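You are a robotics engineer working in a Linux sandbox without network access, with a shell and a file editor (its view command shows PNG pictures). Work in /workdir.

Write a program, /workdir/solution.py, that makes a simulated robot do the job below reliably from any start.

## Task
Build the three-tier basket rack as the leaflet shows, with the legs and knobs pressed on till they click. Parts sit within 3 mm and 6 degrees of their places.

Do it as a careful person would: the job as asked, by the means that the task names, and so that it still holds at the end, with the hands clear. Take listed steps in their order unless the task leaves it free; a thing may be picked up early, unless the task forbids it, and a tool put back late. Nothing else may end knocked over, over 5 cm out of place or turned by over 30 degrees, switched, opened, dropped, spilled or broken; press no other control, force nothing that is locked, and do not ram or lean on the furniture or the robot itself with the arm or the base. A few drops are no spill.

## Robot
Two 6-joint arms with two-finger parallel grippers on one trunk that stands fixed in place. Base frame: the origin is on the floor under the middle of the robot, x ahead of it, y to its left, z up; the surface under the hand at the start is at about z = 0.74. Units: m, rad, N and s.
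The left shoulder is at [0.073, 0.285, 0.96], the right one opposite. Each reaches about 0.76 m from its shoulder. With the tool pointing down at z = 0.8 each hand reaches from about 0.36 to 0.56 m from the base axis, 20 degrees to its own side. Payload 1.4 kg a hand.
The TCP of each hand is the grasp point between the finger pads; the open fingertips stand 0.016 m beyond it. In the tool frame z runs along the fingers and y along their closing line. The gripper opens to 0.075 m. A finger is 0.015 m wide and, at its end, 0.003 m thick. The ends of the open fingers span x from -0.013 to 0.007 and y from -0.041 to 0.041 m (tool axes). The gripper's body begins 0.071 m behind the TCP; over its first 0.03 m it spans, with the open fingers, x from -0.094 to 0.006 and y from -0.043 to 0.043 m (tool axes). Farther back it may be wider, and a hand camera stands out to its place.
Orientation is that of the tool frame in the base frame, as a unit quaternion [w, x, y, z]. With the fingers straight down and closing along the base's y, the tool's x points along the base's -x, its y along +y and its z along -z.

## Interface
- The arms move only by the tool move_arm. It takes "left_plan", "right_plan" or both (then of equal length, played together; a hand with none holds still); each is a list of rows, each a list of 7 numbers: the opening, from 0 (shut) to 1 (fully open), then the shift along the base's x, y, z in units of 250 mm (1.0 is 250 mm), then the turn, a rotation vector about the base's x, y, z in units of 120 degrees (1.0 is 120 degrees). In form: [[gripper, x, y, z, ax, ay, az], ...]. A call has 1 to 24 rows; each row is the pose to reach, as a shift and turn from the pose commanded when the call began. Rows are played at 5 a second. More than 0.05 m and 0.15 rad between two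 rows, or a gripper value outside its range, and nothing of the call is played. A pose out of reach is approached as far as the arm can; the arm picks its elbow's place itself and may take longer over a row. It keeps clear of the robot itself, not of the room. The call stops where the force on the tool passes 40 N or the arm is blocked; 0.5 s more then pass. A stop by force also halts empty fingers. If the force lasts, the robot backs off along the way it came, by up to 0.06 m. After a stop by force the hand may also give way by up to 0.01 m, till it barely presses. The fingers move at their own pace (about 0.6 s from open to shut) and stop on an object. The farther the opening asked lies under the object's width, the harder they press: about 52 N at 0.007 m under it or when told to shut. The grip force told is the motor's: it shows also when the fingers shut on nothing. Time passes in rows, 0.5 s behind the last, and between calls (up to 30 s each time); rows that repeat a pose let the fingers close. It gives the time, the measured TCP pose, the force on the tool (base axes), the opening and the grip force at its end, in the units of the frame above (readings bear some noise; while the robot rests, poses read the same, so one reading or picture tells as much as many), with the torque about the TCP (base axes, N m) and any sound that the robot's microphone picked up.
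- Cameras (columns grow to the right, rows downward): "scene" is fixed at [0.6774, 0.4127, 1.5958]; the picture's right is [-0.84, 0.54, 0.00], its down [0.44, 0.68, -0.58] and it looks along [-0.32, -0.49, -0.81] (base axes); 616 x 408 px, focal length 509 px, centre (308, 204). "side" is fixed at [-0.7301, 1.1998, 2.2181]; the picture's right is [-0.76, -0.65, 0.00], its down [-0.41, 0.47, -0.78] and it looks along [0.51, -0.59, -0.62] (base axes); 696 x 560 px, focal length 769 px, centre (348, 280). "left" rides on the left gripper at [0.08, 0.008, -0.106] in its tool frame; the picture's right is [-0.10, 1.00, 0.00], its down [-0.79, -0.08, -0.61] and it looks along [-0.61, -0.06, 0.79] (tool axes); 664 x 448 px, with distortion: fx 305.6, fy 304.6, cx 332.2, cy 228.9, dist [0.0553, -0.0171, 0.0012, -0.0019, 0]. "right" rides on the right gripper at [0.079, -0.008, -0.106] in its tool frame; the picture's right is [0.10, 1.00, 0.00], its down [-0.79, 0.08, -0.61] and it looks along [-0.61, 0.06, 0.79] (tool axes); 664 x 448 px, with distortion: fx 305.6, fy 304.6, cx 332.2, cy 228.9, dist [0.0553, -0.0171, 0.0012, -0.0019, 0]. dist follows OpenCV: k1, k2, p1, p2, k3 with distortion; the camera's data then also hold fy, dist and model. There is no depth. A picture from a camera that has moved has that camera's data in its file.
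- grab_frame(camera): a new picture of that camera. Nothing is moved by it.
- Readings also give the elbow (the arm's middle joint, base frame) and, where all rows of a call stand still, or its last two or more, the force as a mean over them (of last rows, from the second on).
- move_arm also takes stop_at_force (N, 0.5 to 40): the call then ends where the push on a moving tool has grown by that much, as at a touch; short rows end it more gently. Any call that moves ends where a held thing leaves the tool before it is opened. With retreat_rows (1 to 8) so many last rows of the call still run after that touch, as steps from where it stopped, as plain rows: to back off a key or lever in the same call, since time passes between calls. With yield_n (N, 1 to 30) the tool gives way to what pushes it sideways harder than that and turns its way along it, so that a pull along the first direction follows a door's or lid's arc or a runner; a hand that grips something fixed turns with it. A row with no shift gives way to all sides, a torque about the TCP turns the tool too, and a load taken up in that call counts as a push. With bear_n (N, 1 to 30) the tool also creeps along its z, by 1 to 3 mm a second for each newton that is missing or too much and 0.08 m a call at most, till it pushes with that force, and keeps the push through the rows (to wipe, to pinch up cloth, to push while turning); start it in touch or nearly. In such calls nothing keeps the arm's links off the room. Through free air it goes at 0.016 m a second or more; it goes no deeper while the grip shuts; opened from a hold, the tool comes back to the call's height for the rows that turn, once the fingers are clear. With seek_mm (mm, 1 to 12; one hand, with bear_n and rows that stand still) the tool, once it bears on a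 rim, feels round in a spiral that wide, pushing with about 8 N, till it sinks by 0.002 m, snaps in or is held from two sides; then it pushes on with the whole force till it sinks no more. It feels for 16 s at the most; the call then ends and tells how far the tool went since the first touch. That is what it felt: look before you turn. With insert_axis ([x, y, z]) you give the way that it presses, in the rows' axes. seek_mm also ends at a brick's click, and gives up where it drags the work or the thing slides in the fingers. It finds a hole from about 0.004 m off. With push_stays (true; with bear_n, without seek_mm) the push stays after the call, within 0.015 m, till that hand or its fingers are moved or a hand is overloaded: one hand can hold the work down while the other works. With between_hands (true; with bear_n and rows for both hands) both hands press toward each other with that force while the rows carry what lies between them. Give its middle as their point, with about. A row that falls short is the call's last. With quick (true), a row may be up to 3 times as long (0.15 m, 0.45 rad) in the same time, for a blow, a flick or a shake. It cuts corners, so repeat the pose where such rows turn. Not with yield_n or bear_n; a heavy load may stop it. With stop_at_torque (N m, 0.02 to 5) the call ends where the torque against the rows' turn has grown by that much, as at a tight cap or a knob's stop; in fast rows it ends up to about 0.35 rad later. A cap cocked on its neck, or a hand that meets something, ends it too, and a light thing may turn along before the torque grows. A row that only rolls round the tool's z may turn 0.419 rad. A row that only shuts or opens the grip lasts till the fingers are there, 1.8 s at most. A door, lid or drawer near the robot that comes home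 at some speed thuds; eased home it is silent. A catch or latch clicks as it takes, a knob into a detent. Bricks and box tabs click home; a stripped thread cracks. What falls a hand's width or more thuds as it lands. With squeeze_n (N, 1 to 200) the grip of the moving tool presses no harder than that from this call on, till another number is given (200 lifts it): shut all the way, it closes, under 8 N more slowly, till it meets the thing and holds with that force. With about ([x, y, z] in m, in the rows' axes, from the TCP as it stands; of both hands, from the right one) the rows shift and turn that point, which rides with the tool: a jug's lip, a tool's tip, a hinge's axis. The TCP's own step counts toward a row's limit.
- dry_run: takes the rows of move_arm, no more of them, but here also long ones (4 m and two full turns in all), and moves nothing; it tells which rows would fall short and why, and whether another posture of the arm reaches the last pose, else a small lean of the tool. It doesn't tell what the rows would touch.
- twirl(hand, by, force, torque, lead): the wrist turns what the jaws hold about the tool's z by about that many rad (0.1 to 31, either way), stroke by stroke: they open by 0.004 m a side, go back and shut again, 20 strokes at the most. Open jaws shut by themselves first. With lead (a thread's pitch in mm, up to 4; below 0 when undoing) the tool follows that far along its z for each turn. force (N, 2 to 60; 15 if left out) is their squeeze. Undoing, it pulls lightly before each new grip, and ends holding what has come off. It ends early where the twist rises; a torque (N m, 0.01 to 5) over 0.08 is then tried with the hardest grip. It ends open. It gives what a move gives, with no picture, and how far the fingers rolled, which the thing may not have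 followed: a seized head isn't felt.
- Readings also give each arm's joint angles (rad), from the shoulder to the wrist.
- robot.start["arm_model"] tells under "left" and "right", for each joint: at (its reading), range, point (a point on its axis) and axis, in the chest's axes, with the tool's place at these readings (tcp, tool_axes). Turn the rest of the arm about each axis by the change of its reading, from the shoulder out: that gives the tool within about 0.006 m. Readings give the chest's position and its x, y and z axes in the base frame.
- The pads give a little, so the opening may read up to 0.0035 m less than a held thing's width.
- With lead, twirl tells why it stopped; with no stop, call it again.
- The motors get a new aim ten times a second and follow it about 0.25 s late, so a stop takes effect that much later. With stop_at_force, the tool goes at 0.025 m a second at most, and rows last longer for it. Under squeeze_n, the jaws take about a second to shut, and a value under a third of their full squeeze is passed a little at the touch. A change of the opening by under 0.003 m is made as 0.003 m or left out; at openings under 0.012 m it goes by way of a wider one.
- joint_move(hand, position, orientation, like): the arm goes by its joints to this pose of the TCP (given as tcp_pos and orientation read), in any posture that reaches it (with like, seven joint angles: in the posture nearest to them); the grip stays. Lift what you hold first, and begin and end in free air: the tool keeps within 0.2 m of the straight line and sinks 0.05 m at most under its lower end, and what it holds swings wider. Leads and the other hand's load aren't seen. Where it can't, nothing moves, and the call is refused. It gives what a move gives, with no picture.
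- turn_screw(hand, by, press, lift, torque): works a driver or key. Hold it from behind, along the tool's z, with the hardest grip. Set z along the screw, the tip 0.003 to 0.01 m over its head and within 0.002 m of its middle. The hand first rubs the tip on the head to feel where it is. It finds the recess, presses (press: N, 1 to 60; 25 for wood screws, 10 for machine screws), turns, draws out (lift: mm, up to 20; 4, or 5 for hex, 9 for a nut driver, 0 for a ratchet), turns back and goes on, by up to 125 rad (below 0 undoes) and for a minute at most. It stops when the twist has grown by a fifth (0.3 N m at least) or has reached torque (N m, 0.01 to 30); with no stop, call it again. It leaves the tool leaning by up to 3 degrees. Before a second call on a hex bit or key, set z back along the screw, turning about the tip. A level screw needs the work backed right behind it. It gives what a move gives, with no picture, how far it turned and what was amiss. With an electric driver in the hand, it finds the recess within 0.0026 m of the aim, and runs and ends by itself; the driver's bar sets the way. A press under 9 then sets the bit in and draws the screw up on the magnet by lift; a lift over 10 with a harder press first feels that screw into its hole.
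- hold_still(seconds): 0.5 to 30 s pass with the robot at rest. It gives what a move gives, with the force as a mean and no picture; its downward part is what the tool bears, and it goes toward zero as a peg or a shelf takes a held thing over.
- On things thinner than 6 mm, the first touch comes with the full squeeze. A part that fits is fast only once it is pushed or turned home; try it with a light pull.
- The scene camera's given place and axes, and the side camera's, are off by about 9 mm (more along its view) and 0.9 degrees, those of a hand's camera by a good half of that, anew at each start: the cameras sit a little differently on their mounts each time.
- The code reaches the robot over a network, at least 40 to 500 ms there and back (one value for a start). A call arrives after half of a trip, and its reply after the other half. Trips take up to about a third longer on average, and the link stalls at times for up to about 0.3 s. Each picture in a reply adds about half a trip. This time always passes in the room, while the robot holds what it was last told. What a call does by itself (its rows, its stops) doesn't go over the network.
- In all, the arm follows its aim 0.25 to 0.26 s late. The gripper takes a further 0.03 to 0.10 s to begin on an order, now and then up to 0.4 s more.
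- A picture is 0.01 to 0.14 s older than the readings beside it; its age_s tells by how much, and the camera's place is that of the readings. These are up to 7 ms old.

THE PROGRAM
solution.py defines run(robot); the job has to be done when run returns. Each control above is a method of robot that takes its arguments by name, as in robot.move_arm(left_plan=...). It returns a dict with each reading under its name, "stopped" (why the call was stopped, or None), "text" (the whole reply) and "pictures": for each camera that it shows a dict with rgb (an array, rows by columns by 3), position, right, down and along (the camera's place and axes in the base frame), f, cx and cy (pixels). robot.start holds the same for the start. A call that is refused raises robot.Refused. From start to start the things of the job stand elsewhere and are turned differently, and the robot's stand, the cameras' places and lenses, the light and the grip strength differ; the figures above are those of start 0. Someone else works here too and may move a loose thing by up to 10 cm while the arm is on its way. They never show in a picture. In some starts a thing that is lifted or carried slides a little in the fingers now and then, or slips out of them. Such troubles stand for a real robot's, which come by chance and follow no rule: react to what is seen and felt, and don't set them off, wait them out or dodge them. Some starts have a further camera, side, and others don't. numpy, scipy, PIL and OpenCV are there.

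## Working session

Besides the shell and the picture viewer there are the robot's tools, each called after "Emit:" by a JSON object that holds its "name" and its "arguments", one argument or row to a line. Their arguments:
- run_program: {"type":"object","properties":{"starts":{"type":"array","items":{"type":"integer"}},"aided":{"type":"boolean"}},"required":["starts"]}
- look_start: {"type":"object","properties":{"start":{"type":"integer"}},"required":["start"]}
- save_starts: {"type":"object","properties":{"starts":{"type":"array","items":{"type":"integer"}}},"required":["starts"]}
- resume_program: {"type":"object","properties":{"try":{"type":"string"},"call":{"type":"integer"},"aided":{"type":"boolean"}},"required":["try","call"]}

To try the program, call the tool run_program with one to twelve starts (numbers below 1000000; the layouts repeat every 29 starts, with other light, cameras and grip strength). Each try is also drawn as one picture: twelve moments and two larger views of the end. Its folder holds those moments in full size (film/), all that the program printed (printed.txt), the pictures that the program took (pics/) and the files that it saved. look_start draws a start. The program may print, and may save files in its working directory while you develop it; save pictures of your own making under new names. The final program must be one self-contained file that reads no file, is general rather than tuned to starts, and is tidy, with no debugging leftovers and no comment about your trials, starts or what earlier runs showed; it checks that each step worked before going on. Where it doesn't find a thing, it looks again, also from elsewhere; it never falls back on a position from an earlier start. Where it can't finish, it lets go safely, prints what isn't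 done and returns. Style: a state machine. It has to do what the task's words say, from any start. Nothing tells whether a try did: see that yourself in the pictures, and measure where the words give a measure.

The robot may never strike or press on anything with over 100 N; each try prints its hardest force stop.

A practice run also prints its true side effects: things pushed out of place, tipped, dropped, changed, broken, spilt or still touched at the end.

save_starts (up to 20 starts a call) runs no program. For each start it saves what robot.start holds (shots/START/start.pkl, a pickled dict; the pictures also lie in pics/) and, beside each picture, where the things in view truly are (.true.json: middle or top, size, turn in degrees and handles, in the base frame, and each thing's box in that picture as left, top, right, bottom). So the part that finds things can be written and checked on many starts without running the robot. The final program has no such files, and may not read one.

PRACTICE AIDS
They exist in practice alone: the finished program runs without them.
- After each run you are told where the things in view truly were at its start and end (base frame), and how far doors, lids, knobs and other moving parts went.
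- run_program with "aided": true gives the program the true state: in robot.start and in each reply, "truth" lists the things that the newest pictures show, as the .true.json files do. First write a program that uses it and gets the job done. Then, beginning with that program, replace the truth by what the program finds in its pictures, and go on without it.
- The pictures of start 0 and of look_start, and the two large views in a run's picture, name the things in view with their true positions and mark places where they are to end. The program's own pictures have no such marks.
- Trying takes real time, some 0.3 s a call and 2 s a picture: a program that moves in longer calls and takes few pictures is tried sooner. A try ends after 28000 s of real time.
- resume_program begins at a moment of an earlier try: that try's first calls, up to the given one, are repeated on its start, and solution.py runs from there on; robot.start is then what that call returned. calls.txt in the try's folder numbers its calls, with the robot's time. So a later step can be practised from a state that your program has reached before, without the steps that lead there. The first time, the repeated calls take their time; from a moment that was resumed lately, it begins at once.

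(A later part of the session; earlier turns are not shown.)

```bash
cd /workdir && wc -l src/* && cat src/j_rig.py
```

```text
   115 src/a_geom.py
   147 src/b_shape.py
   140 src/c_parts.py
   307 src/d_vision.py
   209 src/e_arm.py
   122 src/f_kinds.py
   233 src/g_find.py
   123 src/h_world.py
   286 src/i_plan.py
   188 src/j_rig.py
   237 src/k_scout.py
   346 src/l_hands.py
   444 src/m_job.py
   131 src/z_dev.py
  3028 total


# ---------------------------------------------------------------- talking to the robot

SHAKE = np.array([9, 25, -22, 24, 16, 14]) * 1e-3


class Trouble(Exception):
    """A step didn't go as planned."""


class Lost(Trouble):
    """The rack isn't where it was."""


class Stopped(Trouble):
    """A move ended early."""


class Slipped(Trouble):
    """A part has left the fingers."""
    arm = part = None


class Rig:
    """The two arms and the cameras. The joints are springs with friction, so the motors are told to aim beyond where
    a joint should go, and are shaken to rest where it must be exact."""

    def __init__(self, robot):
        self.robot = robot
        self.arms = [Arm(side, robot.start) for side in ("left", "right")]
        self.cameras = {}
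        self.tables = {}
        self.clicks = 0
        for arm, other in zip(self.arms, self.arms[::-1]):
            arm.other = other
            picture = robot.start["pictures"][arm.side]
            view = View(picture, inv(arm.reading) @ camera_pose(picture), arm.node)
            Fit([view], {view: [4.5 * MM] * 3 + [0.006] * 3}, arm.fingers(), reach=30)
            arm.mount = view.place

    def play(self, arm, aims, opening=None):
        """Have the motors aim at these angles, one after the other."""
        arm.opening = min(arm.opening if opening is None else opening, OPEN)
        rows = [arm.aim]
        for aim in aims:
            step = gap(arm.commanded(aim), arm.commanded(rows[-1]))
            n = int(max(np.linalg.norm(step[:3]) / 0.048, np.linalg.norm(step[3:]) / 0.145)) + 1
            rows += list(np.linspace(rows[-1], aim, n + 1)[1:])
        rows = rows[1:]
        while rows:
            start = arm.commanded(arm.aim)
            steps = [gap(tool, start) for tool in arm.commanded(np.array(rows[:24]))]
            count = next((k for k, step in enumerate(steps) if np.linalg.norm(step[3:]) > 2.0), len(steps))
            plan = [[arm.opening / OPEN] + list(step[:3] / 0.25) + list(step[3:] / (120 * DEG)) for step in steps[:count]]
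            try:
                reply = self.robot.move_arm(**{arm.side + "_plan": [[float(x) for x in row] for row in plan]})
            except self.robot.Refused as refusal:
                raise Trouble(f"a move was refused: {refusal}")
            arm.aim, rows = rows[count - 1], rows[count:]
            self.hear(reply)
            if reply["stopped"]:
                arm.aim, arm.adrift = arm.q, True
            for each in self.arms:
                if each.held and each.width < 0.4 * each.grasp.width:
                    slip = Slipped(f"the {each.held.kind.name} has slipped out of the {each.side} hand")
                    slip.arm, slip.part, each.held, each.sag = each, each.held, None, SAG
                    raise slip
            if reply["stopped"]:
                raise Stopped(f"the {arm.side} arm was stopped: {reply['stopped']}")

    def hear(self, reply):
        for arm in self.arms:
            arm.read(reply)
            arm.update()
        self.clicks += sum(str(reply.get("heard")).count(sound) for sound in ("click", "snap"))

    @staticmethod
    def paced(arm, corners):
        """Angles along a path of corners, as far apart as the rows may be, with a soft start and end."""
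        path = [corners[0]]
        for a, b in zip(corners, corners[1:]):
            tools = arm.commanded(np.linspace(a, b, 7))
            steps = np.array([gap(*pair) for pair in zip(tools, tools[1:])])
            rows = 6 * max(np.linalg.norm(steps[:, :3], axis=1).max() / 0.04, np.linalg.norm(steps[:, 3:], axis=1).max() / 0.13)
            path += list(np.linspace(a, b, int(rows) + 2)[1:])
        if length_of(path[-2:]) > 0.035:
            path.insert(-1, 0.3 * path[-2] + 0.7 * path[-1])
        if length_of(path[:2]) > 0.035 and arm.held:
            path.insert(1, 0.7 * path[0] + 0.3 * path[1])

    def draw(self, arm, path, opening, shake):
        """Draw the joints along a path against their friction; with shake, end by shaking them to rest."""
        aims, lead = [], np.zeros(6)
        for q, step in zip(path[1:], np.diff(path, axis=0)):
            way = np.clip(step / 0.003, -1, 1)
            lead = way + (1 - np.abs(way)) * lead
            aims.append(q + lead * arm.friction(q))
        swing = SHAKE + arm.friction(path[-1]) - FRICTION
        aims += [path[-1] + swing * size * (-1) ** k for k, size in enumerate(np.arange(shake, 0.01, -0.125))]
        self.play(arm, np.array(aims + [path[-1]] * (shake > 0)) - arm.sag, opening)

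    def move(self, arm, corners, opening=None, shake=0.0):
        """Go along a path of corners. If the arm is stopped, it goes back a little along the way it came."""
        path = self.paced(arm, [arm.q] + list(corners))
        try:
            self.draw(arm, path, opening, shake)
        except Stopped:
            reached = np.linalg.norm((path - arm.q) * LEVERS, axis=1).argmin()
            way = [q for q in path[:reached + 1][::-1] if length_of([q, arm.q]) < 0.15]
            self.draw(arm, self.paced(arm, [arm.q] + way + [arm.q] * (not way)), None, 0.5)
            raise
        if arm.adrift and shake > 0.7 and not (arm.held and arm.held.kind is BASKET):
            arm.aim, arm.adrift = arm.q - arm.sag, False
        if shake >= 1:  # DEV
            log("  sag", (arm.q - arm.aim) * 1e3, "miss", arm.jacobian(arm.q)[:3] @ (arm.q - path[-1]) * 1e3)

    def push(self, arm, q, point, force, shake=0.0):
        """From these angles, push with a force at a point of the held part and ease off."""
        lean = arm.pushing(q, point, force)
        shares = [(0.3, 0), (0.65, 0), (1, 1), (1, -1), (1, 0.7), (1, -0.4), (0.5, 0), (0.2, 0), (0.04, 0), (0.04, 0)]
        self.play(arm, [q - arm.sag + lean * share + SHAKE * shake * size for share, size in shares])

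    def grip(self, arm, opening):
        self.play(arm, [arm.aim] * 2, opening)

    def picture(self, camera):
        return self.robot.grab_frame(camera=camera)["pictures"][camera]

    def toned(self, view, camera):
        colour = view.table_colour()
        if colour is not None:
            self.tables[camera] = colour.astype(np.float32)
        view.table = self.tables.get(camera, view.table)
        return view

    def look(self, arm):
        """A picture from a hand's camera, with that hand left out, and the other arm too unless it holds something."""
        view = View(self.picture(arm.side), arm.mount, arm.node)
        view.cover(arm.gripper(), 2)
        if not arm.other.held:
            view.cover(arm.other.gripper(), 2)
            centres, radii = arm.other.balls(arm.other.q, arm.other.width)
            view.cover_balls(centres[radii > 0.014], radii[radii > 0.014])
        return self.toned(view, arm.side)

    def overlook(self, camera):
        """A picture from a fixed camera, with the arms left out."""
        picture = self.picture(camera)
        view = View(picture, self.cameras.setdefault(camera, camera_pose(picture)))
        for arm in self.arms:
            centres, radii = arm.balls(arm.q, arm.width)
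            view.cover_balls(centres, radii + 0.015)
        return self.toned(view, camera)


class Mover:
    """Moves an arm through free air, with the other one out of its way."""

    def __init__(self, rig, planner):
        self.rig, self.planner = rig, planner

    def reach(self, arm, q, opening=None, skip=(), shake=0.0):
        """Go to these angles by any free way, and say whether there was one."""
        if not arm.other.held and q is not arm.parking:
            self.park(arm.other)
        corners = self.planner.route(arm, q, arm.width if opening is None else max(opening, arm.width), skip)
        if corners:
            self.rig.move(arm, corners[1:], opening, shake)
        return bool(corners)

    def travel(self, arm, q, opening=None, skip=(), shake=0.0):
        if not self.reach(arm, q, opening, skip, shake):
            raise Trouble(f"the {arm.side} arm finds no free way")

    def park(self, arm):
        if length_of([arm.q, arm.parking]) > 0.08:
            self.travel(arm, arm.parking)

    def glide(self, arm, *tools, shake=0.0, step=10 * MM):
        """Take the tool in straight lines through poses nearby."""
        path = []
        for start, end in zip((arm.node.place,) + tools, tools):
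            way = gap(end, start)
            count = int(np.linalg.norm(way * [1, 1, 1, 0.1, 0.1, 0.1]) / step) + 1
            path += [arm.angles(nudge(start, way * (k + 1) / count)) for k in range(count)]
        self.rig.move(arm, path, shake=shake)
```

```bash
cd /workdir && cat src/e_arm.py src/f_kinds.py
```

```text
# ---------------------------------------------------------------- the arms

OPEN = 0.075
# What parts the true tool from the motors' readings: six joint offsets, the sag of two wrist joints, the shift and
# lean of the arm's foot, and the shift of the TCP. These are the values expected before anything has been seen.
FAULT_MEAN = np.array([0, 6, 0, 0, 0, 0, 10, 4.5, 0, 0, 0, 0, -14, 0, 0, 0]) * 1e-3
FAULT_SPREAD = np.array([5, 7, 5, 40, 22, 30, 3, 2, 8, 4, 3, 4, 5, 1, 0.5, 1]) * 1e-3
JOINT_PLAY = np.array([2.2, 0.8, 0.8, 1.2, 1.0, 0.8]) * 1e-3
STIFFNESS = np.array([80.0, 80.0, 80.0, 10.0, 10.0, 10.0])
FRICTION = np.array([4, 14, 9, 11, 7, 6]) * 1e-3
SAG = np.array([0, 4, -3, 5.5, 0, 0]) * 1e-3


def hand_balls():
    """Balls (x, y, z, radius, side) that fill the gripper; those with a side ride on that finger."""
    balls = []
    for z, step in ((13.2, 3.5), (9, 4.5), (4, 6), (-2, 7), (-10, 8), (-20, 10), (-32, 13), (-46, 17), (-60, 22)):
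        back, front, inner, outer = (np.interp(z, FINGER[:, 0], FINGER[:, k]) for k in range(1, 5))
        radius = max((outer - inner) / 2, 1.6) + max(0.0, -z - 15) * 0.06
        for x in np.linspace(back + radius * 0.7, front - radius * 0.7, round((front - back - radius) / step) + 1):
            balls += [(x, side * (inner + radius), z, radius, side) for side in (-1, 1)]
    balls += [(x, y, -84, 23, 0) for x in (-80, -56, -32, -8) for y in (-29, 0, 29)]
    balls += [(-44, 0, z, 42, 0) for z in (-110, -140, -175)]
    balls += [(-80, 0, -112, 25, 0), (82, 0, -110, 28, 0), (50, 0, -116, 16, 0), (28, 0, -118, 16, 0), (6, 0, -120, 16, 0)]
    return np.array(balls) * [MM, MM, MM, MM, 1]


HAND = hand_balls()
LINK_RADII = np.array([52, 52, 52, 48, 48, 48, 50, 60, 54, 54]) * MM
NO_LOAD = np.zeros((0, 3))


def gripper_balls(tools, opening):
    """Centres of the gripper's balls for an array of tool poses."""
    centres = HAND[:, :3] + np.multiply.outer(np.multiply.outer(opening, HAND[:, 4]) / 2, EY)
    return centres @ np.swapaxes(tools[..., :3, :3], -1, -2) + tools[..., None, :3, 3]


class Arm:
    """One arm. Its angles are azimuth, three pitches, swing and roll: R = Rz Ry Ry Ry Rx Rz."""

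    def __init__(self, side, start):
        self.side = side
        model, real = start["arm_model"][side], [0, 1, 3, 4, 5, 6]
        chest = np.array(start["chest position"])
        point, axis = np.array(model["point"])[real] + chest, unit(np.array(model["axis"], float)[real])
        tool = pose(np.array(model["tcp"]) + chest, Rotation.from_matrix(np.array(model["tool_axes"]).T).as_matrix())
        hub = point[5] + axis[5] * ((point[4] - point[5]) @ axis[5])
        self.foot = np.append(point[0, :2], point[1, 2])
        self.lengths = np.linalg.norm(np.diff([self.foot, point[1], point[2], point[3], hub], axis=0), axis=1)
        self.offset = tool[:3, :3].T @ (tool[:3, 3] - hub)
        self.faults = FAULT_MEAN.copy()
        at = self.plain_angles(tool, self.offset)[0]
        signs = np.sign((self.jacobian(at)[3:].T * axis).sum(1))
        spans = np.array(model["range"])[real] - np.array(model["at"])[real][:, None]
        self.limits = np.sort(at[:, None] + signs[:, None] * spans, axis=1)
        self.read(start)
        self.aim = self.q.copy()
        self.opening = self.width
        self.trim, self.sag = np.eye(4), SAG
        self.adrift = False
        self.node = Node(self.tool(self.q))
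        self.pinch = Node(np.eye(4), self.node)
        self.mount = self.held = self.grasp = self.other = None
        out = np.sign(self.foot[1])
        self.parking = self.solve(pose((0.29, out * 0.34, 1.07), turns(out * 0.17, 2) @ turns(2.95, 1)))[0]

    def read(self, reply):
        self.reading = quaternion_pose(reply[self.side + "_tcp_pos"], reply[self.side + "_orientation"])
        self.q = self.plain_angles(self.reading, self.offset)[0]
        self.width = reply[self.side + "_grip_width"]
        self.force = np.array(reply[self.side + "_force"])

    def plain_frames(self, q, offset):
        """Shoulder, elbow, wrist and hub points, the wrist's axes and the tool's pose, for an array of angles."""
        out = np.stack([np.cos(q[..., 0]), np.sin(q[..., 0]), np.zeros_like(q[..., 0])], -1)
        points = [self.foot + self.lengths[0] * out]
        pitches = np.cumsum(q[..., 1:4], -1)
        for k in range(3):
            pitch = pitches[..., k, None]
            points.append(points[-1] + self.lengths[k + 1] * (np.sin(pitch) * out + np.cos(pitch) * EZ))
        wrist = turns(q[..., 0], 2) @ turns(pitches[..., 2], 1)
        axes = wrist @ turns(q[..., 4], 0) @ turns(q[..., 5], 2)
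        return points, wrist, poses(points[-1] + axes @ offset, axes)

    def plain_angles(self, tools, offset):
        """Angles for an array of tool poses, and how far the elbow could still stretch."""
        hub = tools[..., :3, 3] - tools[..., :3, :3] @ offset - self.foot
        azimuth = np.arctan2(hub[..., 1], hub[..., 0])
        m = turns(-azimuth, 2) @ tools[..., :3, :3]
        pitch = np.arctan2(m[..., 0, 2], m[..., 2, 2]) % (2 * math.pi)
        near, upper, fore, link = self.lengths
        x = np.hypot(hub[..., 0], hub[..., 1]) - near - link * np.sin(pitch)
        z = hub[..., 2] - link * np.cos(pitch)
        elbow = np.arccos(np.clip((x * x + z * z - upper ** 2 - fore ** 2) / (2 * upper * fore), -1, 1))
        shoulder = np.arctan2(x, z) - np.arctan2(fore * np.sin(elbow), upper + fore * np.cos(elbow))
        return np.stack([azimuth, shoulder, elbow, pitch - shoulder - elbow, -np.arcsin(np.clip(m[..., 1, 2], -1, 1)),
                         np.arctan2(m[..., 1, 0], m[..., 1, 1])], -1), upper + fore - np.hypot(x, z)

    def commanded(self, q):
        return self.plain_frames(q, self.offset)[2]

    def bend(self, q):
        """How far the links stand from what the motors read."""
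        pitch = q[..., 1:4].sum(-1)
        bend = np.zeros(q.shape) + self.faults[:6]
        bend[..., 3] += self.faults[6] * np.sin(pitch)
        bend[..., 4] += self.faults[7] * np.sin(q[..., 4]) * np.cos(pitch)
        return bend

    def stand(self):
        lean = rot(np.append(self.faults[11:13], 0))
        return pose(self.foot + self.faults[8:11] - lean @ self.foot, lean)

    def tool(self, q):
        """Where the tool truly is at these motor angles."""
        return self.stand() @ self.plain_frames(q + self.bend(q), self.offset + self.faults[13:])[2]

    def solve(self, tools):
        """Motor angles for an array of true tool poses, and their least distance from a limit."""
        q, stretch = self.plain_angles(inv(self.stand()) @ tools, self.offset + self.faults[13:])
        q = q - self.bend(q)
        return q, np.minimum(np.minimum(self.slack(q), stretch * 25), 1.3 - np.abs(q[..., 4]))

    def jacobian(self, q, point=None):
        points, wrist, tool = self.plain_frames(q, self.offset)
        axes = np.stack([np.zeros_like(points[0]) + EZ] + [wrist[..., 1]] * 3 + [wrist[..., 0], tool[..., :3, 2]], -2)
        origins = np.stack([np.zeros_like(points[0]) + self.foot] + points + points[-1:], -2)
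        levers = (tool[..., :3, 3] if point is None else point)[..., None, :] - origins
        return np.swapaxes(np.concatenate([cross(axes, levers), axes], -1), -1, -2)

    def pushing(self, q, point, force):
        """How far beyond these angles the motors must aim for the arm to push with a force at a point."""
        return force @ self.jacobian(q, point)[..., :3, :] / STIFFNESS

    def friction(self, q):
        """How far beyond a joint its motor must aim before it moves; the shoulder's grows with the reach."""
        reach = np.linalg.norm((self.plain_frames(q, self.offset)[0][3] - self.foot)[:2])
        return FRICTION + [0, 0.03 * (reach - 0.33), 0, 0, 0, 0]

    def slack(self, q):
        return np.minimum(q - self.limits[:, 0], self.limits[:, 1] - q).min(-1)

    def balls(self, q, opening, load=NO_LOAD):
        """Centres and radii of the balls that fill the arm and its load (points in tool axes) for an array of angles."""
        (shoulder, elbow, wrist, hub), axes, tool = self.plain_frames(q + self.bend(q), self.offset + self.faults[13:])
        links = [hub - 0.05 * axes[..., 0], wrist - 0.025 * axes[..., 0]]
        links += [wrist + (elbow - wrist) * f for f in (0, 0.2, 0.4, 0.6, 0.8, 1)]
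        links += [elbow + (shoulder - elbow) * f for f in (0.25, 0.5)]
        carried = load @ np.swapaxes(tool[..., :3, :3], -1, -2) + tool[..., None, :3, 3]
        centres = np.concatenate([gripper_balls(tool, opening), np.stack(links, -2), carried], -2)
        return apply(self.stand(), centres), np.concatenate([HAND[:, 3], LINK_RADII, np.zeros(len(load))])

    def load(self):
        return apply(self.pinch.place @ self.held.place, self.held.kind.skin) if self.held else NO_LOAD

    def update(self):
        self.node.place = self.trim @ self.tool(self.q)

    def angles(self, tool):
        """Motor angles for a tool pose near the place that the camera last looked at."""
        return self.solve(inv(self.trim) @ tool)[0]

    def fingers(self):
        return [Body(FINGERS[side], "black", pose(side * self.width / 2 * EY), self.node) for side in (-1, 1)]

    def gripper(self):
        return self.fingers() + [Body(PALM, "black", np.eye(4), self.node)]


def calibrate(arms, sightings):
    """Fit the arms' faults to sightings (arm, angles, thing, its pose in the tool's axes, covariance there) of things
    that stand still on the bench. Returns the things' poses."""
    things = list(dict.fromkeys(s[2] for s in sightings))
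    size = len(FAULT_MEAN)
    x = np.concatenate([arm.faults for arm in arms] + [np.zeros(3 * len(things))])
    roots = []
    for arm, q, thing, seen, covariance in sightings:
        world = arm.tool(q) @ seen
        k = size * len(arms) + 3 * things.index(thing)
        x[k:k + 3] = world[0, 3], world[1, 3], yaw_of(world)
        turn = np.kron(np.eye(2), arm.tool(q)[:3, :3])
        play = arm.jacobian(q, world[:3, 3]) * JOINT_PLAY
        floor = np.diag([0.3 * MM] * 3 + [0.1 * DEG] * 3) ** 2
        roots.append(np.linalg.inv(np.linalg.cholesky(3 * turn @ covariance @ turn.T + play @ play.T + floor)))

    def errors(x):
        for k, arm in enumerate(arms):
            arm.faults = x[size * k:size * (k + 1)]
        flats = x[size * len(arms):].reshape(-1, 3)
        places = {thing: flat_pose(f[0], f[1], TABLE, f[2]) for thing, f in zip(things, flats)}
        misses = [gap(arm.tool(q) @ seen, places[thing]) for arm, q, thing, seen, _ in sightings]
        for miss in misses:
            miss[5] = wrap(miss[5], math.pi)
        misses = [root @ miss for root, miss in zip(roots, misses)]
        return np.concatenate(misses + [(arm.faults - FAULT_MEAN) / FAULT_SPREAD for arm in arms]), places

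    slopes = None
    for k, scale in enumerate((1e3, 30, 15, 8, 5, 4, 4)):
        e = errors(x)[0]
        if k in (0, 2):
            slopes = np.array([(errors(x + 1e-6 * d)[0] - e) / 1e-6 for d in np.eye(len(x))]).T
        weights = np.ones(len(e))
        n = 6 * len(sightings)
        weights[:n] = np.repeat(1 / (1 + (e[:n].reshape(-1, 6) ** 2).sum(1) / scale ** 2), 6)
        x = x - np.linalg.solve(slopes.T @ (slopes * weights[:, None]), slopes.T @ (weights * e))
    return errors(x)[1]


# ---------------------------------------------------------------- what can be done with each kind of part

class Grasp:
    """A pinch: the tool's pose in the part's axes, the width between the pads, and how much it is disliked."""

    def __init__(self, tool, width, cost):
        self.tool, self.width, self.cost = tool, width, cost
        self.opening = min(width + 16 * MM, OPEN) * (width > 0)


class Kind:
    """A kind of part. It looks the same after `fold` turns about its z; `downs` are the sides that it can rest on;
    `pinches` are (point, closing direction, width, cost) in mm, the point being where the pads' middles go."""

    def __init__(self, name, shape, fold, downs, pinches=(), depths=(3,)):
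        self.name, self.shape, self.fold = name, shape, fold
        self.spins = poses(np.zeros(3), turns(np.arange(fold) * 2 * math.pi / fold, 2))
        self.rests = [self.resting(turn_onto(unit(np.array(down, float) + [1e-9, 0, 0]), -EZ)) for down in downs]
        self.skin = self.thinned(shape.edges(np.array([1.0, 0.5, 0.2]))[0], shape.radius / 9)
        self.grasps = [grasp for pinch in pinches for grasp in self.around(*pinch, depths)]
        self.tools = np.array([grasp.tool for grasp in self.grasps]).reshape(-1, 4, 4)
        self.costs = np.array([grasp.cost for grasp in self.grasps])

    def resting(self, axes):
        """The pose with these axes that touches the floor z = 0, its middle over the origin."""
        return pose(-(axes @ self.shape.middle) * [1, 1, 0] - (self.shape.corners @ axes[2]).min() * EZ, axes)

    @staticmethod
    def thinned(points, spacing):
        return points[np.unique((points / spacing).round(), axis=0, return_index=True)[1]]

    def around(self, point, closing, width, cost, depths):
        """The grasps of one pinch from all the directions in which the open hand is clear of the part."""
        grasps = []
        for flip in (1,) if self.fold > 2 else (1, -1):
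            y = flip * np.array(closing, float)
            for angle in np.arange(0, 360, 9) * DEG:
                z = rot(y * angle) @ -EZ if abs(y[2]) < 0.5 else rot(y * angle) @ EX
                axes = np.stack([cross(y, z), y, z], 1)
                for depth in depths:
                    tool = pose((point - axes @ [-2.0, 0, depth]) * MM, axes)
                    grasp = Grasp(tool, width * MM, cost + 0.03 * max(depth, 0))
                    tools = np.array([tool, tool @ pose(-0.012 * EZ), tool, tool])
                    openings = [grasp.opening, grasp.opening, grasp.width + 8 * MM, grasp.width + 3 * MM]
                    balls = gripper_balls(tools, np.array(openings))
                    room = self.shape.distance(balls.reshape(-1, 3)).reshape(4, -1) - HAND[:, 3]
                    if room[:3].min() > 2.5 * MM and room[3].min() > 0.5 * MM and room[0, HAND[:, 2] < -0.025].min() > 6 * MM:
                        grasps.append(grasp)
        return grasps

    def firm(self, grasp):
        """Whether enough of both pads bears on the part."""
        pad = np.array([(x, 0, z) for x in range(-14, 6, 2) for z in range(-12, 12, 2) if x > z - 17]) * MM
        inside = [self.shape.distance(apply(grasp.tool, pad + side * (grasp.width / 2 - MM) * EY)) < 0 for side in (-1, 1)]
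        return min(np.sum(inside, 1)) >= 12

    def level(self, place, like):
        """The pose, shifted and turned in the plane from like, that is nearest to place."""
        turn = rot(EZ * yaw_of(place @ inv(like)))
        shift = (apply(place, self.shape.middle) - apply(like, self.shape.middle)) * [1, 1, 0]
        middle = apply(like, self.shape.middle)
        return pose(middle + shift - turn @ middle, turn) @ like

    def tipped(self, place):
        """Whether a pose is of any but the usual rest."""
        return abs(place[2, 2] - self.rests[0][2, 2]) > 0.1

    def alike(self, place, like):
        """Whether a fit that starts from either of two resting poses would end the same."""
        if self is LEG:
            return abs(place[:3, 2] @ like[:3, 2]) > 0.9
        return abs(place[2, 3] - like[2, 3]) < MM and np.linalg.norm(gap(self.nearest_spin(place, like), like)[3:]) < 0.45

    def nearest_spin(self, place, like):
        """The pose that looks the same as place and is turned least from like."""
        if self.fold > 2:
            return pose(place[:3, 3], turn_onto(like[:3, 2], place[:3, 2]) @ like[:3, :3])
        options = place @ self.spins
        return options[(options[:, :3, :3] * like[:3, :3]).sum((1, 2)).argmax()]


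BASKET = Kind("basket", basket_shape(), 2, [-EZ, EZ],
              [((93, y, 30), EX, 3, 0.2 + abs(y) / 60) for y in (-30, 0, 30)]
              + [((x, 63, 30), EY, 3, abs(x) / 100) for x in (-58, -32, 32, 58)])
DIVIDER = Kind("divider", divider_shape(), 2, [EY],
               [((0, 0, 34), EY, 3, 0), ((0, 0, 12), EY, 3, 0.5), ((0, 0, 23), EZ, 46, 1)]
               + [((42, 0, 17), EZ, 34, 1), ((42, 0, 20), EY, 3, 1)], (3, 10.5))
LEG = Kind("leg", leg_shape(), 36, [EX, -EZ],
           [((0, 0, z), EY, 20, cost) for z, cost in ((6, 0.8), (11, 0.1), (19, 0), (30, 0), (41, 0), (50, 0), (55, 0.8))], (2, 7, 10.5))
KNOB = Kind("knob", knob_shape(), 36, [-EZ, EX, EZ], [((0, 0, z), EY, 21.6, 0) for z in (6, 10, 13)], (2, 6.5, 9.5))
CUP = Kind("cup", cup_shape(), 1, [-EZ, EX, -EX, -EY, (0, 26, -7), (0, -8, 33)],
           [((0, -2, 25), EX, 58, 0), ((0, -16.5, 26), EY, 3, 0.1), ((0, -2, 11), EX, 58, 0.3), ((0, 0, 12), EY, 36, 0.3)])
HOLDER = Kind("holder", holder_shape(), 2, [-EZ])
POSTS = np.array([(x, y, 41.5) for x in (-90, 90) for y in (-60, 60)]) * MM
FLOOR = 5.9 * MM
KIT = [(BASKET, "green", 1), (BASKET, "yellow", 1), (BASKET, "red", 1), (HOLDER, "wood", 1), (CUP, "blue", 2),
       (DIVIDER, "white", 3), (LEG, "white", 8), (KNOB, "black", 4)]


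class Part(Body):
    """A thing of the kit that has been found."""

    def __init__(self, kind, colour, place, parent=None):
        super().__init__(kind.shape, colour, place, parent)
        self.kind = kind
        self.built = False
        self.score = self.credits = 0.0
        self.moves = 0
        self.distance = 1.0
        self.contents = [Part(DIVIDER, "white", pose((0, y * MM, 8 * MM)), self) for y in (-36, 0, 36) if kind is HOLDER]

    def credit(self, score):
        self.credits += max(score - 0.7, 0)

    def trust(self):
        """How sure it is that the part is there, from all the pictures that bore it out."""
        return 9.0 if self.built else self.parent.trust() if isinstance(self.parent, Part) else self.credits

    def middle(self):
        return apply(self.world(), self.shape.middle)
```

```bash
cd /workdir && cat src/l_hands.py
```

```text
# ---------------------------------------------------------------- the rack

PITCH = 101.2 * MM
STUD = 12 * MM
HOVER = 20 * MM
PRESSES = (19, 23, 27, 31)


class Seat(Node):
    """Where a part is to go. Over the last `depth` of its way down it slides on to what is there. A cup is brought
    in sideways, along its seat's y, till it leans on the wall."""

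    def __init__(self, kind, colour, place, parent=None, depth=0.0):
        super().__init__(place, parent)
        self.kind, self.colour, self.depth = kind, colour, depth
        self.ghost = Part(kind, colour, np.eye(4), self)
        self.part = None
        self.rise = depth + HOVER * (1.5 if kind is BASKET and parent else 1)
        self.clicks = parent is not None and kind in (LEG, KNOB)
        self.sideways = EY * (parent is not None and kind is CUP)

    def takes(self, part):
        return (self.kind, self.colour) == (part.kind, part.colour)

    def over(self, height, short=0.0):
        return raised(self.world() @ pose(-short * self.sideways), height)


def leaflet():
    """The leaflet's steps, each a list of seats. The first seat is the rack's site on the bench."""
    steps, basket = [], None
    for colour, post in (("green", (LEG, "white")), ("yellow", (LEG, "white")), ("red", (KNOB, "black"))):
        basket = Seat(BASKET, colour, pose(PITCH * EZ), basket, STUD if basket else 0.0)
        steps += [[basket], [Seat(DIVIDER, "white", flat_pose(0, 0, FLOOR, 90 * DEG), basket, 36 * MM)],
                  [Seat(*post, pose(point), basket, STUD) for point in POSTS]]
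    return steps + [[Seat(CUP, "blue", flat_pose(end * 113 * MM, 0, 0, end * 90 * DEG), basket, 16 * MM) for end in (-1, 1)]]


# ---------------------------------------------------------------- what the hands do

ARM_PLAY = np.array([1.5 * MM] * 3 + [0.3 * DEG] * 3)
PINCH_PLAY = np.array([3 * MM, 0.4 * MM, 3 * MM, 0.7 * DEG, 4 * DEG, 0.7 * DEG])


SLIDES = lattice((9, 0.75), 0, (9, 1.5), 0, (15, 1.875), 0)
WIDE_SLIDES = lattice((24, 1.5), 0, (24, 3), 0, (60, 3.75), 0)
SHIFTS = lattice((9, 1), (9, 1), (9, 1.5), 0, 0, 0)
SKIDS = lattice((24, 1.5), (24, 1.5), 0, 0, 0, (6, 1.5))


def lift_of(part):
    return 0.03 if part.world()[2, 3] > TABLE + 4 * MM and part.kind in (DIVIDER, BASKET, CUP) else 0.02


def size_of(way):
    """The length of a nudge, a degree counting about as much as a millimetre."""
    return np.linalg.norm(way * [1, 1, 1, 0.05, 0.05, 0.05])


class Hands:
    def __init__(self, rig, world, planner, mover, scout):
        self.rig, self.world, self.planner, self.mover, self.scout = rig, world, planner, mover, scout

    def take(self, stance):
        """Look at a part from close by, grip it and lift it."""
        arm, grasp, part = stance.arm, stance.grasp, stance.at
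        arm.trim = np.eye(4)
        for _ in range(3):
            before = stance.tool
            self.mover.travel(arm, arm.angles(backed(before, STANDOFF)), grasp.opening, shake=0.75)
            self.scout.focus(arm, part)
            place = part.kind.nearest_spin(part.world(), stance.place)
            stances = self.planner.stances(arm, [grasp], place[None], lift_of(part), [part])
            if not stances:
                raise Trouble(f"there is no room to grip the {part.kind.name} that way")
            stance = stances[0]
            log("restance", gap(stance.tool, before) * S6)
            if size_of(gap(stance.tool, before)) < 8 * MM:
                break
        lift = lift_of(part)
        self.close(arm, part, grasp, stance.place)
        self.mover.glide(arm, raised(arm.node.place, lift))
        arm.trim = np.eye(4)
        arm.update()
        if part.kind is BASKET:
            self.find_held(self.rig.look(arm), arm)

    def rake(self, stroke):
        """Look at a part from close by, rake it nearer and look for it again."""
        arm, part = stroke.arm, stroke.at
        arm.trim = np.eye(4)
        self.rig.grip(arm, 0.0)
        self.mover.travel(arm, stroke.sweep[1], shake=0.75)
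        self.scout.focus(arm, part, 0.4)
        strokes = self.planner.strokes(arm, part, [part])
        if not strokes:
            raise Trouble(f"there is no room to rake the {part.kind.name} nearer")
        stroke = min(strokes, key=lambda new: new.cost + 30 * size_of(gap(new.tool, stroke.tool)))
        self.mover.travel(arm, stroke.sweep[1], shake=0.75)
        self.scout.forget(part)
        self.mover.glide(arm, *stroke.tools[1:3], step=4 * MM)
        log("raked", gap(arm.node.place, stroke.tools[2]) * S6, arm.force)
        self.mover.glide(arm, stroke.tools[3], shake=0.75)
        self.scout.observe(self.rig.look(arm))

    def close(self, arm, part, grasp, place):
        """Move in and shut the fingers on a part that is at this pose."""
        self.mover.glide(arm, backed(place @ grasp.tool, 0.025), place @ grasp.tool, shake=0.625)
        log("at grasp", gap(arm.node.place, place @ grasp.tool) * S6)
        self.rig.grip(arm, 0.0)
        log("closed", arm.width * 1e3, grasp.width * 1e3)
        if not max(grasp.width - 4.5 * MM, MM) < arm.width < grasp.width + 2 * MM:
            self.rig.grip(arm, grasp.opening)
            self.mover.glide(arm, backed(arm.node.place, STANDOFF))
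            raise Trouble(f"the fingers didn't get the {part.kind.name}")
        self.world.remove(part)
        self.world.parts.append(part)
        part.credit(1.0)
        off = gap(inv(arm.node.place) @ place @ grasp.tool, np.eye(4))
        arm.pinch.place = nudge(np.eye(4), off * [1, 0, 1, 0, 1, 0])
        part.place, part.parent = inv(grasp.tool), arm.pinch
        arm.held, arm.grasp = part, grasp

    def hand_over(self, give, receive):
        """One hand holds the part out, and the other takes it."""
        giver, taker, part = give.arm, receive.arm, give.arm.held
        self.mover.travel(giver, give.q, shake=0.75)
        self.sight(giver)
        taker.trim = np.eye(4)
        place = part.kind.nearest_spin(part.world(), receive.place)
        self.mover.travel(taker, taker.angles(backed(place @ receive.grasp.tool, STANDOFF)), receive.grasp.opening, shake=0.75)
        view = self.rig.look(taker)
        before = giver.node.place  # DEV
        seen = locate(view, [part], {giver.node: 1.5 * ARM_PLAY}, self.world.bodies() + giver.gripper(), (SHIFTS, 3))
        log("  pass fit", gap(giver.node.place, before) * S6, f"shown {seen.shown:.2f} score {seen.score:.2f} edges {seen.edges:.2f}")
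        show(view, [part], giver.gripper())
        if seen.edges < MADE_OUT or seen.shown < 0.3:
            raise Trouble(f"the {taker.side} hand can't make out the {part.kind.name}")
        giver.trim = giver.node.place @ inv(giver.tool(giver.q))
        self.close(taker, part, receive.grasp, part.kind.nearest_spin(part.world(), receive.place))
        self.let_go(giver)
        self.mover.park(giver)

    def let_go(self, arm):
        """Open the fingers and draw them back."""
        arm.held, arm.sag = None, SAG
        self.rig.grip(arm, arm.grasp.opening)
        self.mover.glide(arm, backed(arm.node.place, STANDOFF))

    def holding(self, arm):
        """The stance of an arm with the grasp that it turns out to have."""
        part = arm.held
        arm.grasp = Grasp(inv(arm.pinch.place @ part.place), arm.grasp.width, 0)
        arm.pinch.place, part.place = np.eye(4), inv(arm.grasp.tool)
        stance = Stance(arm, arm.grasp, part.world(), arm.q, 0)
        stance.at = part
        return stance

    def find_held(self, view, arm):
        """Find how the part lies in the fingers, and say whether it could be made out."""
        part, before = arm.held, arm.pinch.place
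        searches = (3, 30, SLIDES, WIDE_SLIDES) if part.kind is BASKET else (SLIDES, WIDE_SLIDES)
        seen = locate(view, [part], {arm.pinch: PINCH_PLAY}, self.world.bodies(), searches)
        log("  held", part.kind.name, f"shown {seen.shown:.2f} score {seen.score:.2f} edges {seen.edges:.2f}", gap(arm.pinch.place, before) * S6)
        if size_of(gap(arm.pinch.place, np.eye(4))) > 9 * MM:
            show(view, [part], self.world.bodies())
            raise Trouble(f"the {part.kind.name} has slid in the fingers")
        return seen.edges > MADE_OUT

    def find_rack(self, view, arm, basket):
        """Find where the hand is by a basket of the rack. Returns the play of what was moved, and the parts to see."""
        free = {basket.chain()[-1]: loose(3 * MM, 2 * DEG, 0.01 * MM, 0.01 * DEG), arm.node: ARM_PLAY}
        free.setdefault(basket, loose(0.5 * MM, 0.3 * DEG, 0.5 * MM, 0.3 * DEG))
        parts = sorted((part for part in self.world.parts if part.built and basket in part.chain()),
                       key=lambda part: part is not basket.part)
        priors = [node.place for node in free]  # DEV
        seen = locate(view, parts[:1], free, self.world.bodies(), (12, 3, 30, SKIDS))
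        log("  rack", f"shown {seen.shown:.2f} score {seen.score:.2f} edges {seen.edges:.2f}", [gap(n.place, p) * S6 for n, p in zip(free, priors)])
        if seen.edges < MADE_OUT:
            show(view, parts, self.world.bodies())
            raise Lost(f"the {basket.colour} basket isn't where it was")
        return free, parts

    def sight(self, arm, seat=None, held=True):
        """Find in a picture how the part lies in the fingers, and where the hand is by the basket that has the seat."""
        view = self.rig.look(arm)
        if held and not self.find_held(view, arm):
            show(view, [arm.held], self.world.bodies())
            raise Trouble(f"the {arm.held.kind.name} in the fingers can't be made out")
        free, bodies = self.find_rack(view, arm, seat.parent) if seat else ({}, [])
        if held:
            free[arm.pinch], bodies = PINCH_PLAY, [arm.held] + bodies
        Fit([view], free, bodies, self.world.bodies(), reach=3)
        arm.trim = arm.node.place @ inv(arm.tool(arm.q))
        show(view, bodies, self.world.bodies())

    def tool_for(self, arm, place):
        """The tool's pose that has the held part at a pose that looks like this one."""
        return arm.held.kind.nearest_spin(place, arm.held.world()) @ inv(arm.pinch.place @ arm.held.place)

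    def miss(self, arm, place):
        return gap(arm.held.world(), arm.held.kind.nearest_spin(place, arm.held.world()))

    def hover(self, stance):
        """Carry the part to just over its seat."""
        arm, seat = stance.arm, stance.at
        place = seat.kind.nearest_spin(seat.over(seat.rise, 12 * MM), stance.place)
        self.mover.travel(arm, arm.angles(place @ inv(arm.pinch.place @ arm.held.place)), shake=1.0)
        if seat.kind is BASKET and not arm.adrift:
            arm.sag = arm.q - arm.aim

    def lay(self, stance):
        """Set the held part down on the bench."""
        arm, part, seat = stance.arm, stance.arm.held, stance.at
        self.hover(stance)
        self.find_held(self.rig.look(arm), arm)
        self.mover.glide(arm, self.tool_for(arm, seat.over(4 * MM)))
        self.mover.glide(arm, self.tool_for(arm, seat.over(-1.5 * MM)), shake=0.5, step=3 * MM)
        log("laid", self.miss(arm, seat.world()) * S6)
        if self.miss(arm, seat.world())[2] > 7 * MM:
            self.withdraw(arm, seat)
            raise Trouble(f"something lies under the {part.kind.name}")
        part.place, part.parent = part.kind.level(part.world(), part.kind.nearest_spin(seat.world(), part.world())), None
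        self.let_go(arm)
        self.scout.focus(arm, part)

    def peek(self, arm, seat):
        """Look past a held basket, from wherever nearby most of the rack's top shows."""
        view, centre = self.rig.look(arm), self.tool_for(arm, seat.over(seat.rise))
        others, here, options = self.world.bodies(), arm.node.place, []
        below = [part for part in self.world.parts if part.built and seat.parent in part.chain()]
        for shift in np.vstack([ring(0, 0, 0, radius, 12) for radius in (0.04, 0.06, 0.08, 0.1)]):
            q, slack = arm.solve(inv(arm.trim) @ pose(shift) @ centre)
            if slack > 0.05 and self.world.room(*arm.balls(spaced([arm.q, q], 0.03), arm.width, arm.load()))[1:].min() > 6 * MM:
                arm.node.place = pose(shift) @ centre
                count = sum(len(view.outline(part, others)[0]) for part in below)
                options.append((min(count, 550) - 2500 * np.linalg.norm(shift), arm.node.place))
        arm.node.place = here
        log("peek", max([round(count) for count, _ in options] + [-999]))
        self.mover.glide(arm, max(options, key=lambda option: option[0], default=(0, centre))[1], shake=1.0)
        self.sight(arm, seat)
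        self.mover.glide(arm, self.tool_for(arm, seat.over(seat.rise - 5 * MM)))

    def align(self, arm, seat, dither):
        """Bring the part to just over where it starts to slide on."""
        for _ in range(3):
            self.mover.glide(arm, self.tool_for(arm, dither @ seat.over(seat.depth + 4 * MM, 5 * MM)), shake=1.0)
            sag = arm.q - arm.aim
            self.sight(arm, None if seat.kind is BASKET else seat)
            miss = self.miss(arm, dither @ seat.over(seat.depth + 4 * MM, 5 * MM))
            log("aligned", miss * S6)
            if size_of(miss * [1, 1, 0.3, 0.5, 0.5, 1]) < 1.1 * MM:
                break
            arm.sag = (arm.sag + sag) / 2

    def enter(self, arm, seat, dither):
        """Lower the part gently, wiggle it if it sticks, and say whether it went on."""
        tools = [self.tool_for(arm, dither @ seat.over(height, -2 * MM)) for height in (seat.depth + 3 * MM, seat.depth - 6 * MM, 0)]
        self.mover.glide(arm, *tools, step=2.5 * MM if seat.depth < 0.02 else 4 * MM)
        log("down", self.miss(arm, seat.world()) * S6, arm.force)
        point = (arm.node.place[:3, 3] + seat.world()[:3, 3]) / 2 if seat.kind is BASKET else seat.world()[:3, 3]
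        self.rig.push(arm, arm.angles(tools[-1]), point, -3.5 * EZ, shake=0.7)
        log("nudged", self.miss(arm, seat.world()) * S6, arm.force)
        stuck = self.miss(arm, seat.world())[2]
        if stuck > 7 * MM:
            for way in 4.5 * MM * self.bearings(arm, seat):
                self.rig.push(arm, arm.angles(pose(way + (stuck - 6 * MM) * EZ) @ tools[-1]), point, -EZ, shake=0.7)
                log("wiggled", self.miss(arm, seat.world()) * S6, arm.force)
                if self.miss(arm, seat.world())[2] < stuck - 3 * MM:
                    self.rig.push(arm, arm.angles(tools[-1]), point, -3.5 * EZ, shake=0.7)
                    break
        self.sight(arm, None if seat.kind is BASKET else seat, held=not seat.clicks and seat.kind is not DIVIDER)
        miss = self.miss(arm, seat.world())
        log("seen", miss * S6)
        return (np.linalg.norm(miss[:3] * ([0.6, 0.6, 1] if seat.clicks else 1)) < 6 * MM
                and np.linalg.norm(miss[3:]) < (2.5 if seat.kind is BASKET else 7) * DEG)

    @staticmethod
    def bearings(arm, seat):
        """Four level directions; the first two lie along the camera's line of sight, where it judges worst."""
        along = unit((seat.world()[:3, 3] - apply(arm.node.place, CAMERA)) * [1, 1, 0])
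        return np.array([-along, along, cross(along, EZ), cross(EZ, along)])

    def slide_on(self, arm, seat):
        """Try till the part goes on, each time a little aside of the last."""
        clicks = self.rig.clicks
        for way in [np.zeros(3), *self.bearings(arm, seat)]:
            self.sight(arm, None if seat.kind is BASKET else seat)
            if seat.kind is BASKET:
                self.peek(arm, seat)
            self.align(arm, seat, pose(2.5 * MM * way))
            if self.enter(arm, seat, pose(2.5 * MM * way)) or seat.clicks and self.rig.clicks > clicks:
                return
            self.withdraw(arm, seat)
        raise Trouble(f"the {seat.kind.name} won't go on")

    def withdraw(self, arm, seat):
        height = seat.rise - max(self.miss(arm, seat.world())[2], 0)
        if height > 3 * MM:
            self.mover.glide(arm, raised(arm.node.place, height), shake=0.75)

    def press(self, arm, seat, clicks):
        """Press harder and harder till the part clicks. The push leans toward the rack's middle, lest the rack tip."""
        point, site = seat.world()[:3, 3], seat.chain()[-1].world()[:3, 3]
        way = unit(unit((site - point) * [1, 1, 0]) * 0.1 - EZ)
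        q = arm.angles(raised(arm.node.place, -self.miss(arm, seat.world())[2]))
        for force in PRESSES:
            self.rig.push(arm, q, point, force * way)
            log("pressed", force, self.rig.clicks - clicks, self.miss(arm, seat.world()) * S6)
            if self.rig.clicks > clicks:
                return
        raise Trouble(f"the {seat.kind.name} doesn't click")

    def mate(self, stance):
        """Slide the held part on to its seat, press it home if it is to click, and let go."""
        arm, part, seat = stance.arm, stance.arm.held, stance.at
        self.hover(stance)
        clicks = self.rig.clicks
        try:
            self.slide_on(arm, seat)
            if seat.clicks:
                self.press(arm, seat, clicks)
        except Trouble:
            if not (seat.clicks and self.rig.clicks > clicks):
                if arm.held:
                    self.withdraw(arm, seat)
                raise
        part.place, part.parent = seat.kind.nearest_spin(seat.world(), part.world()), None
        arm.held = None

    def check(self, arm, part, seat):
        """Whether a picture shows the part on its seat; None if it doesn't show the part."""
        view, others = self.rig.look(arm), self.world.bodies()
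        free, bodies = ({}, []) if seat.kind is BASKET else self.find_rack(view, arm, seat.parent)
        part.place = seat.kind.nearest_spin(seat.world(), part.place)
        play = loose(2 * MM, 2 * DEG, 2 * MM, 2 * DEG)
        seen = locate(view, [part], {part: play}, others, (3, SHIFTS) + (30,) * (part.colour != "white"))
        Fit([view], {part: play, **free}, [part] + bodies, others, reach=3)
        miss = gap(part.place, seat.kind.nearest_spin(seat.world(), part.place))
        log("CHECK", part.kind.name, f"shown {seen.shown:.2f} score {seen.score:.2f} edges {seen.edges:.2f}", miss * S6)
        show(view, [part] + bodies, others)
        if seen.edges > MADE_OUT:
            return bool(np.abs(miss[:3]).max() < 4 * MM and np.abs(miss[3:]).max() < (2 if seat.kind is BASKET else 5) * DEG)
        return None
```

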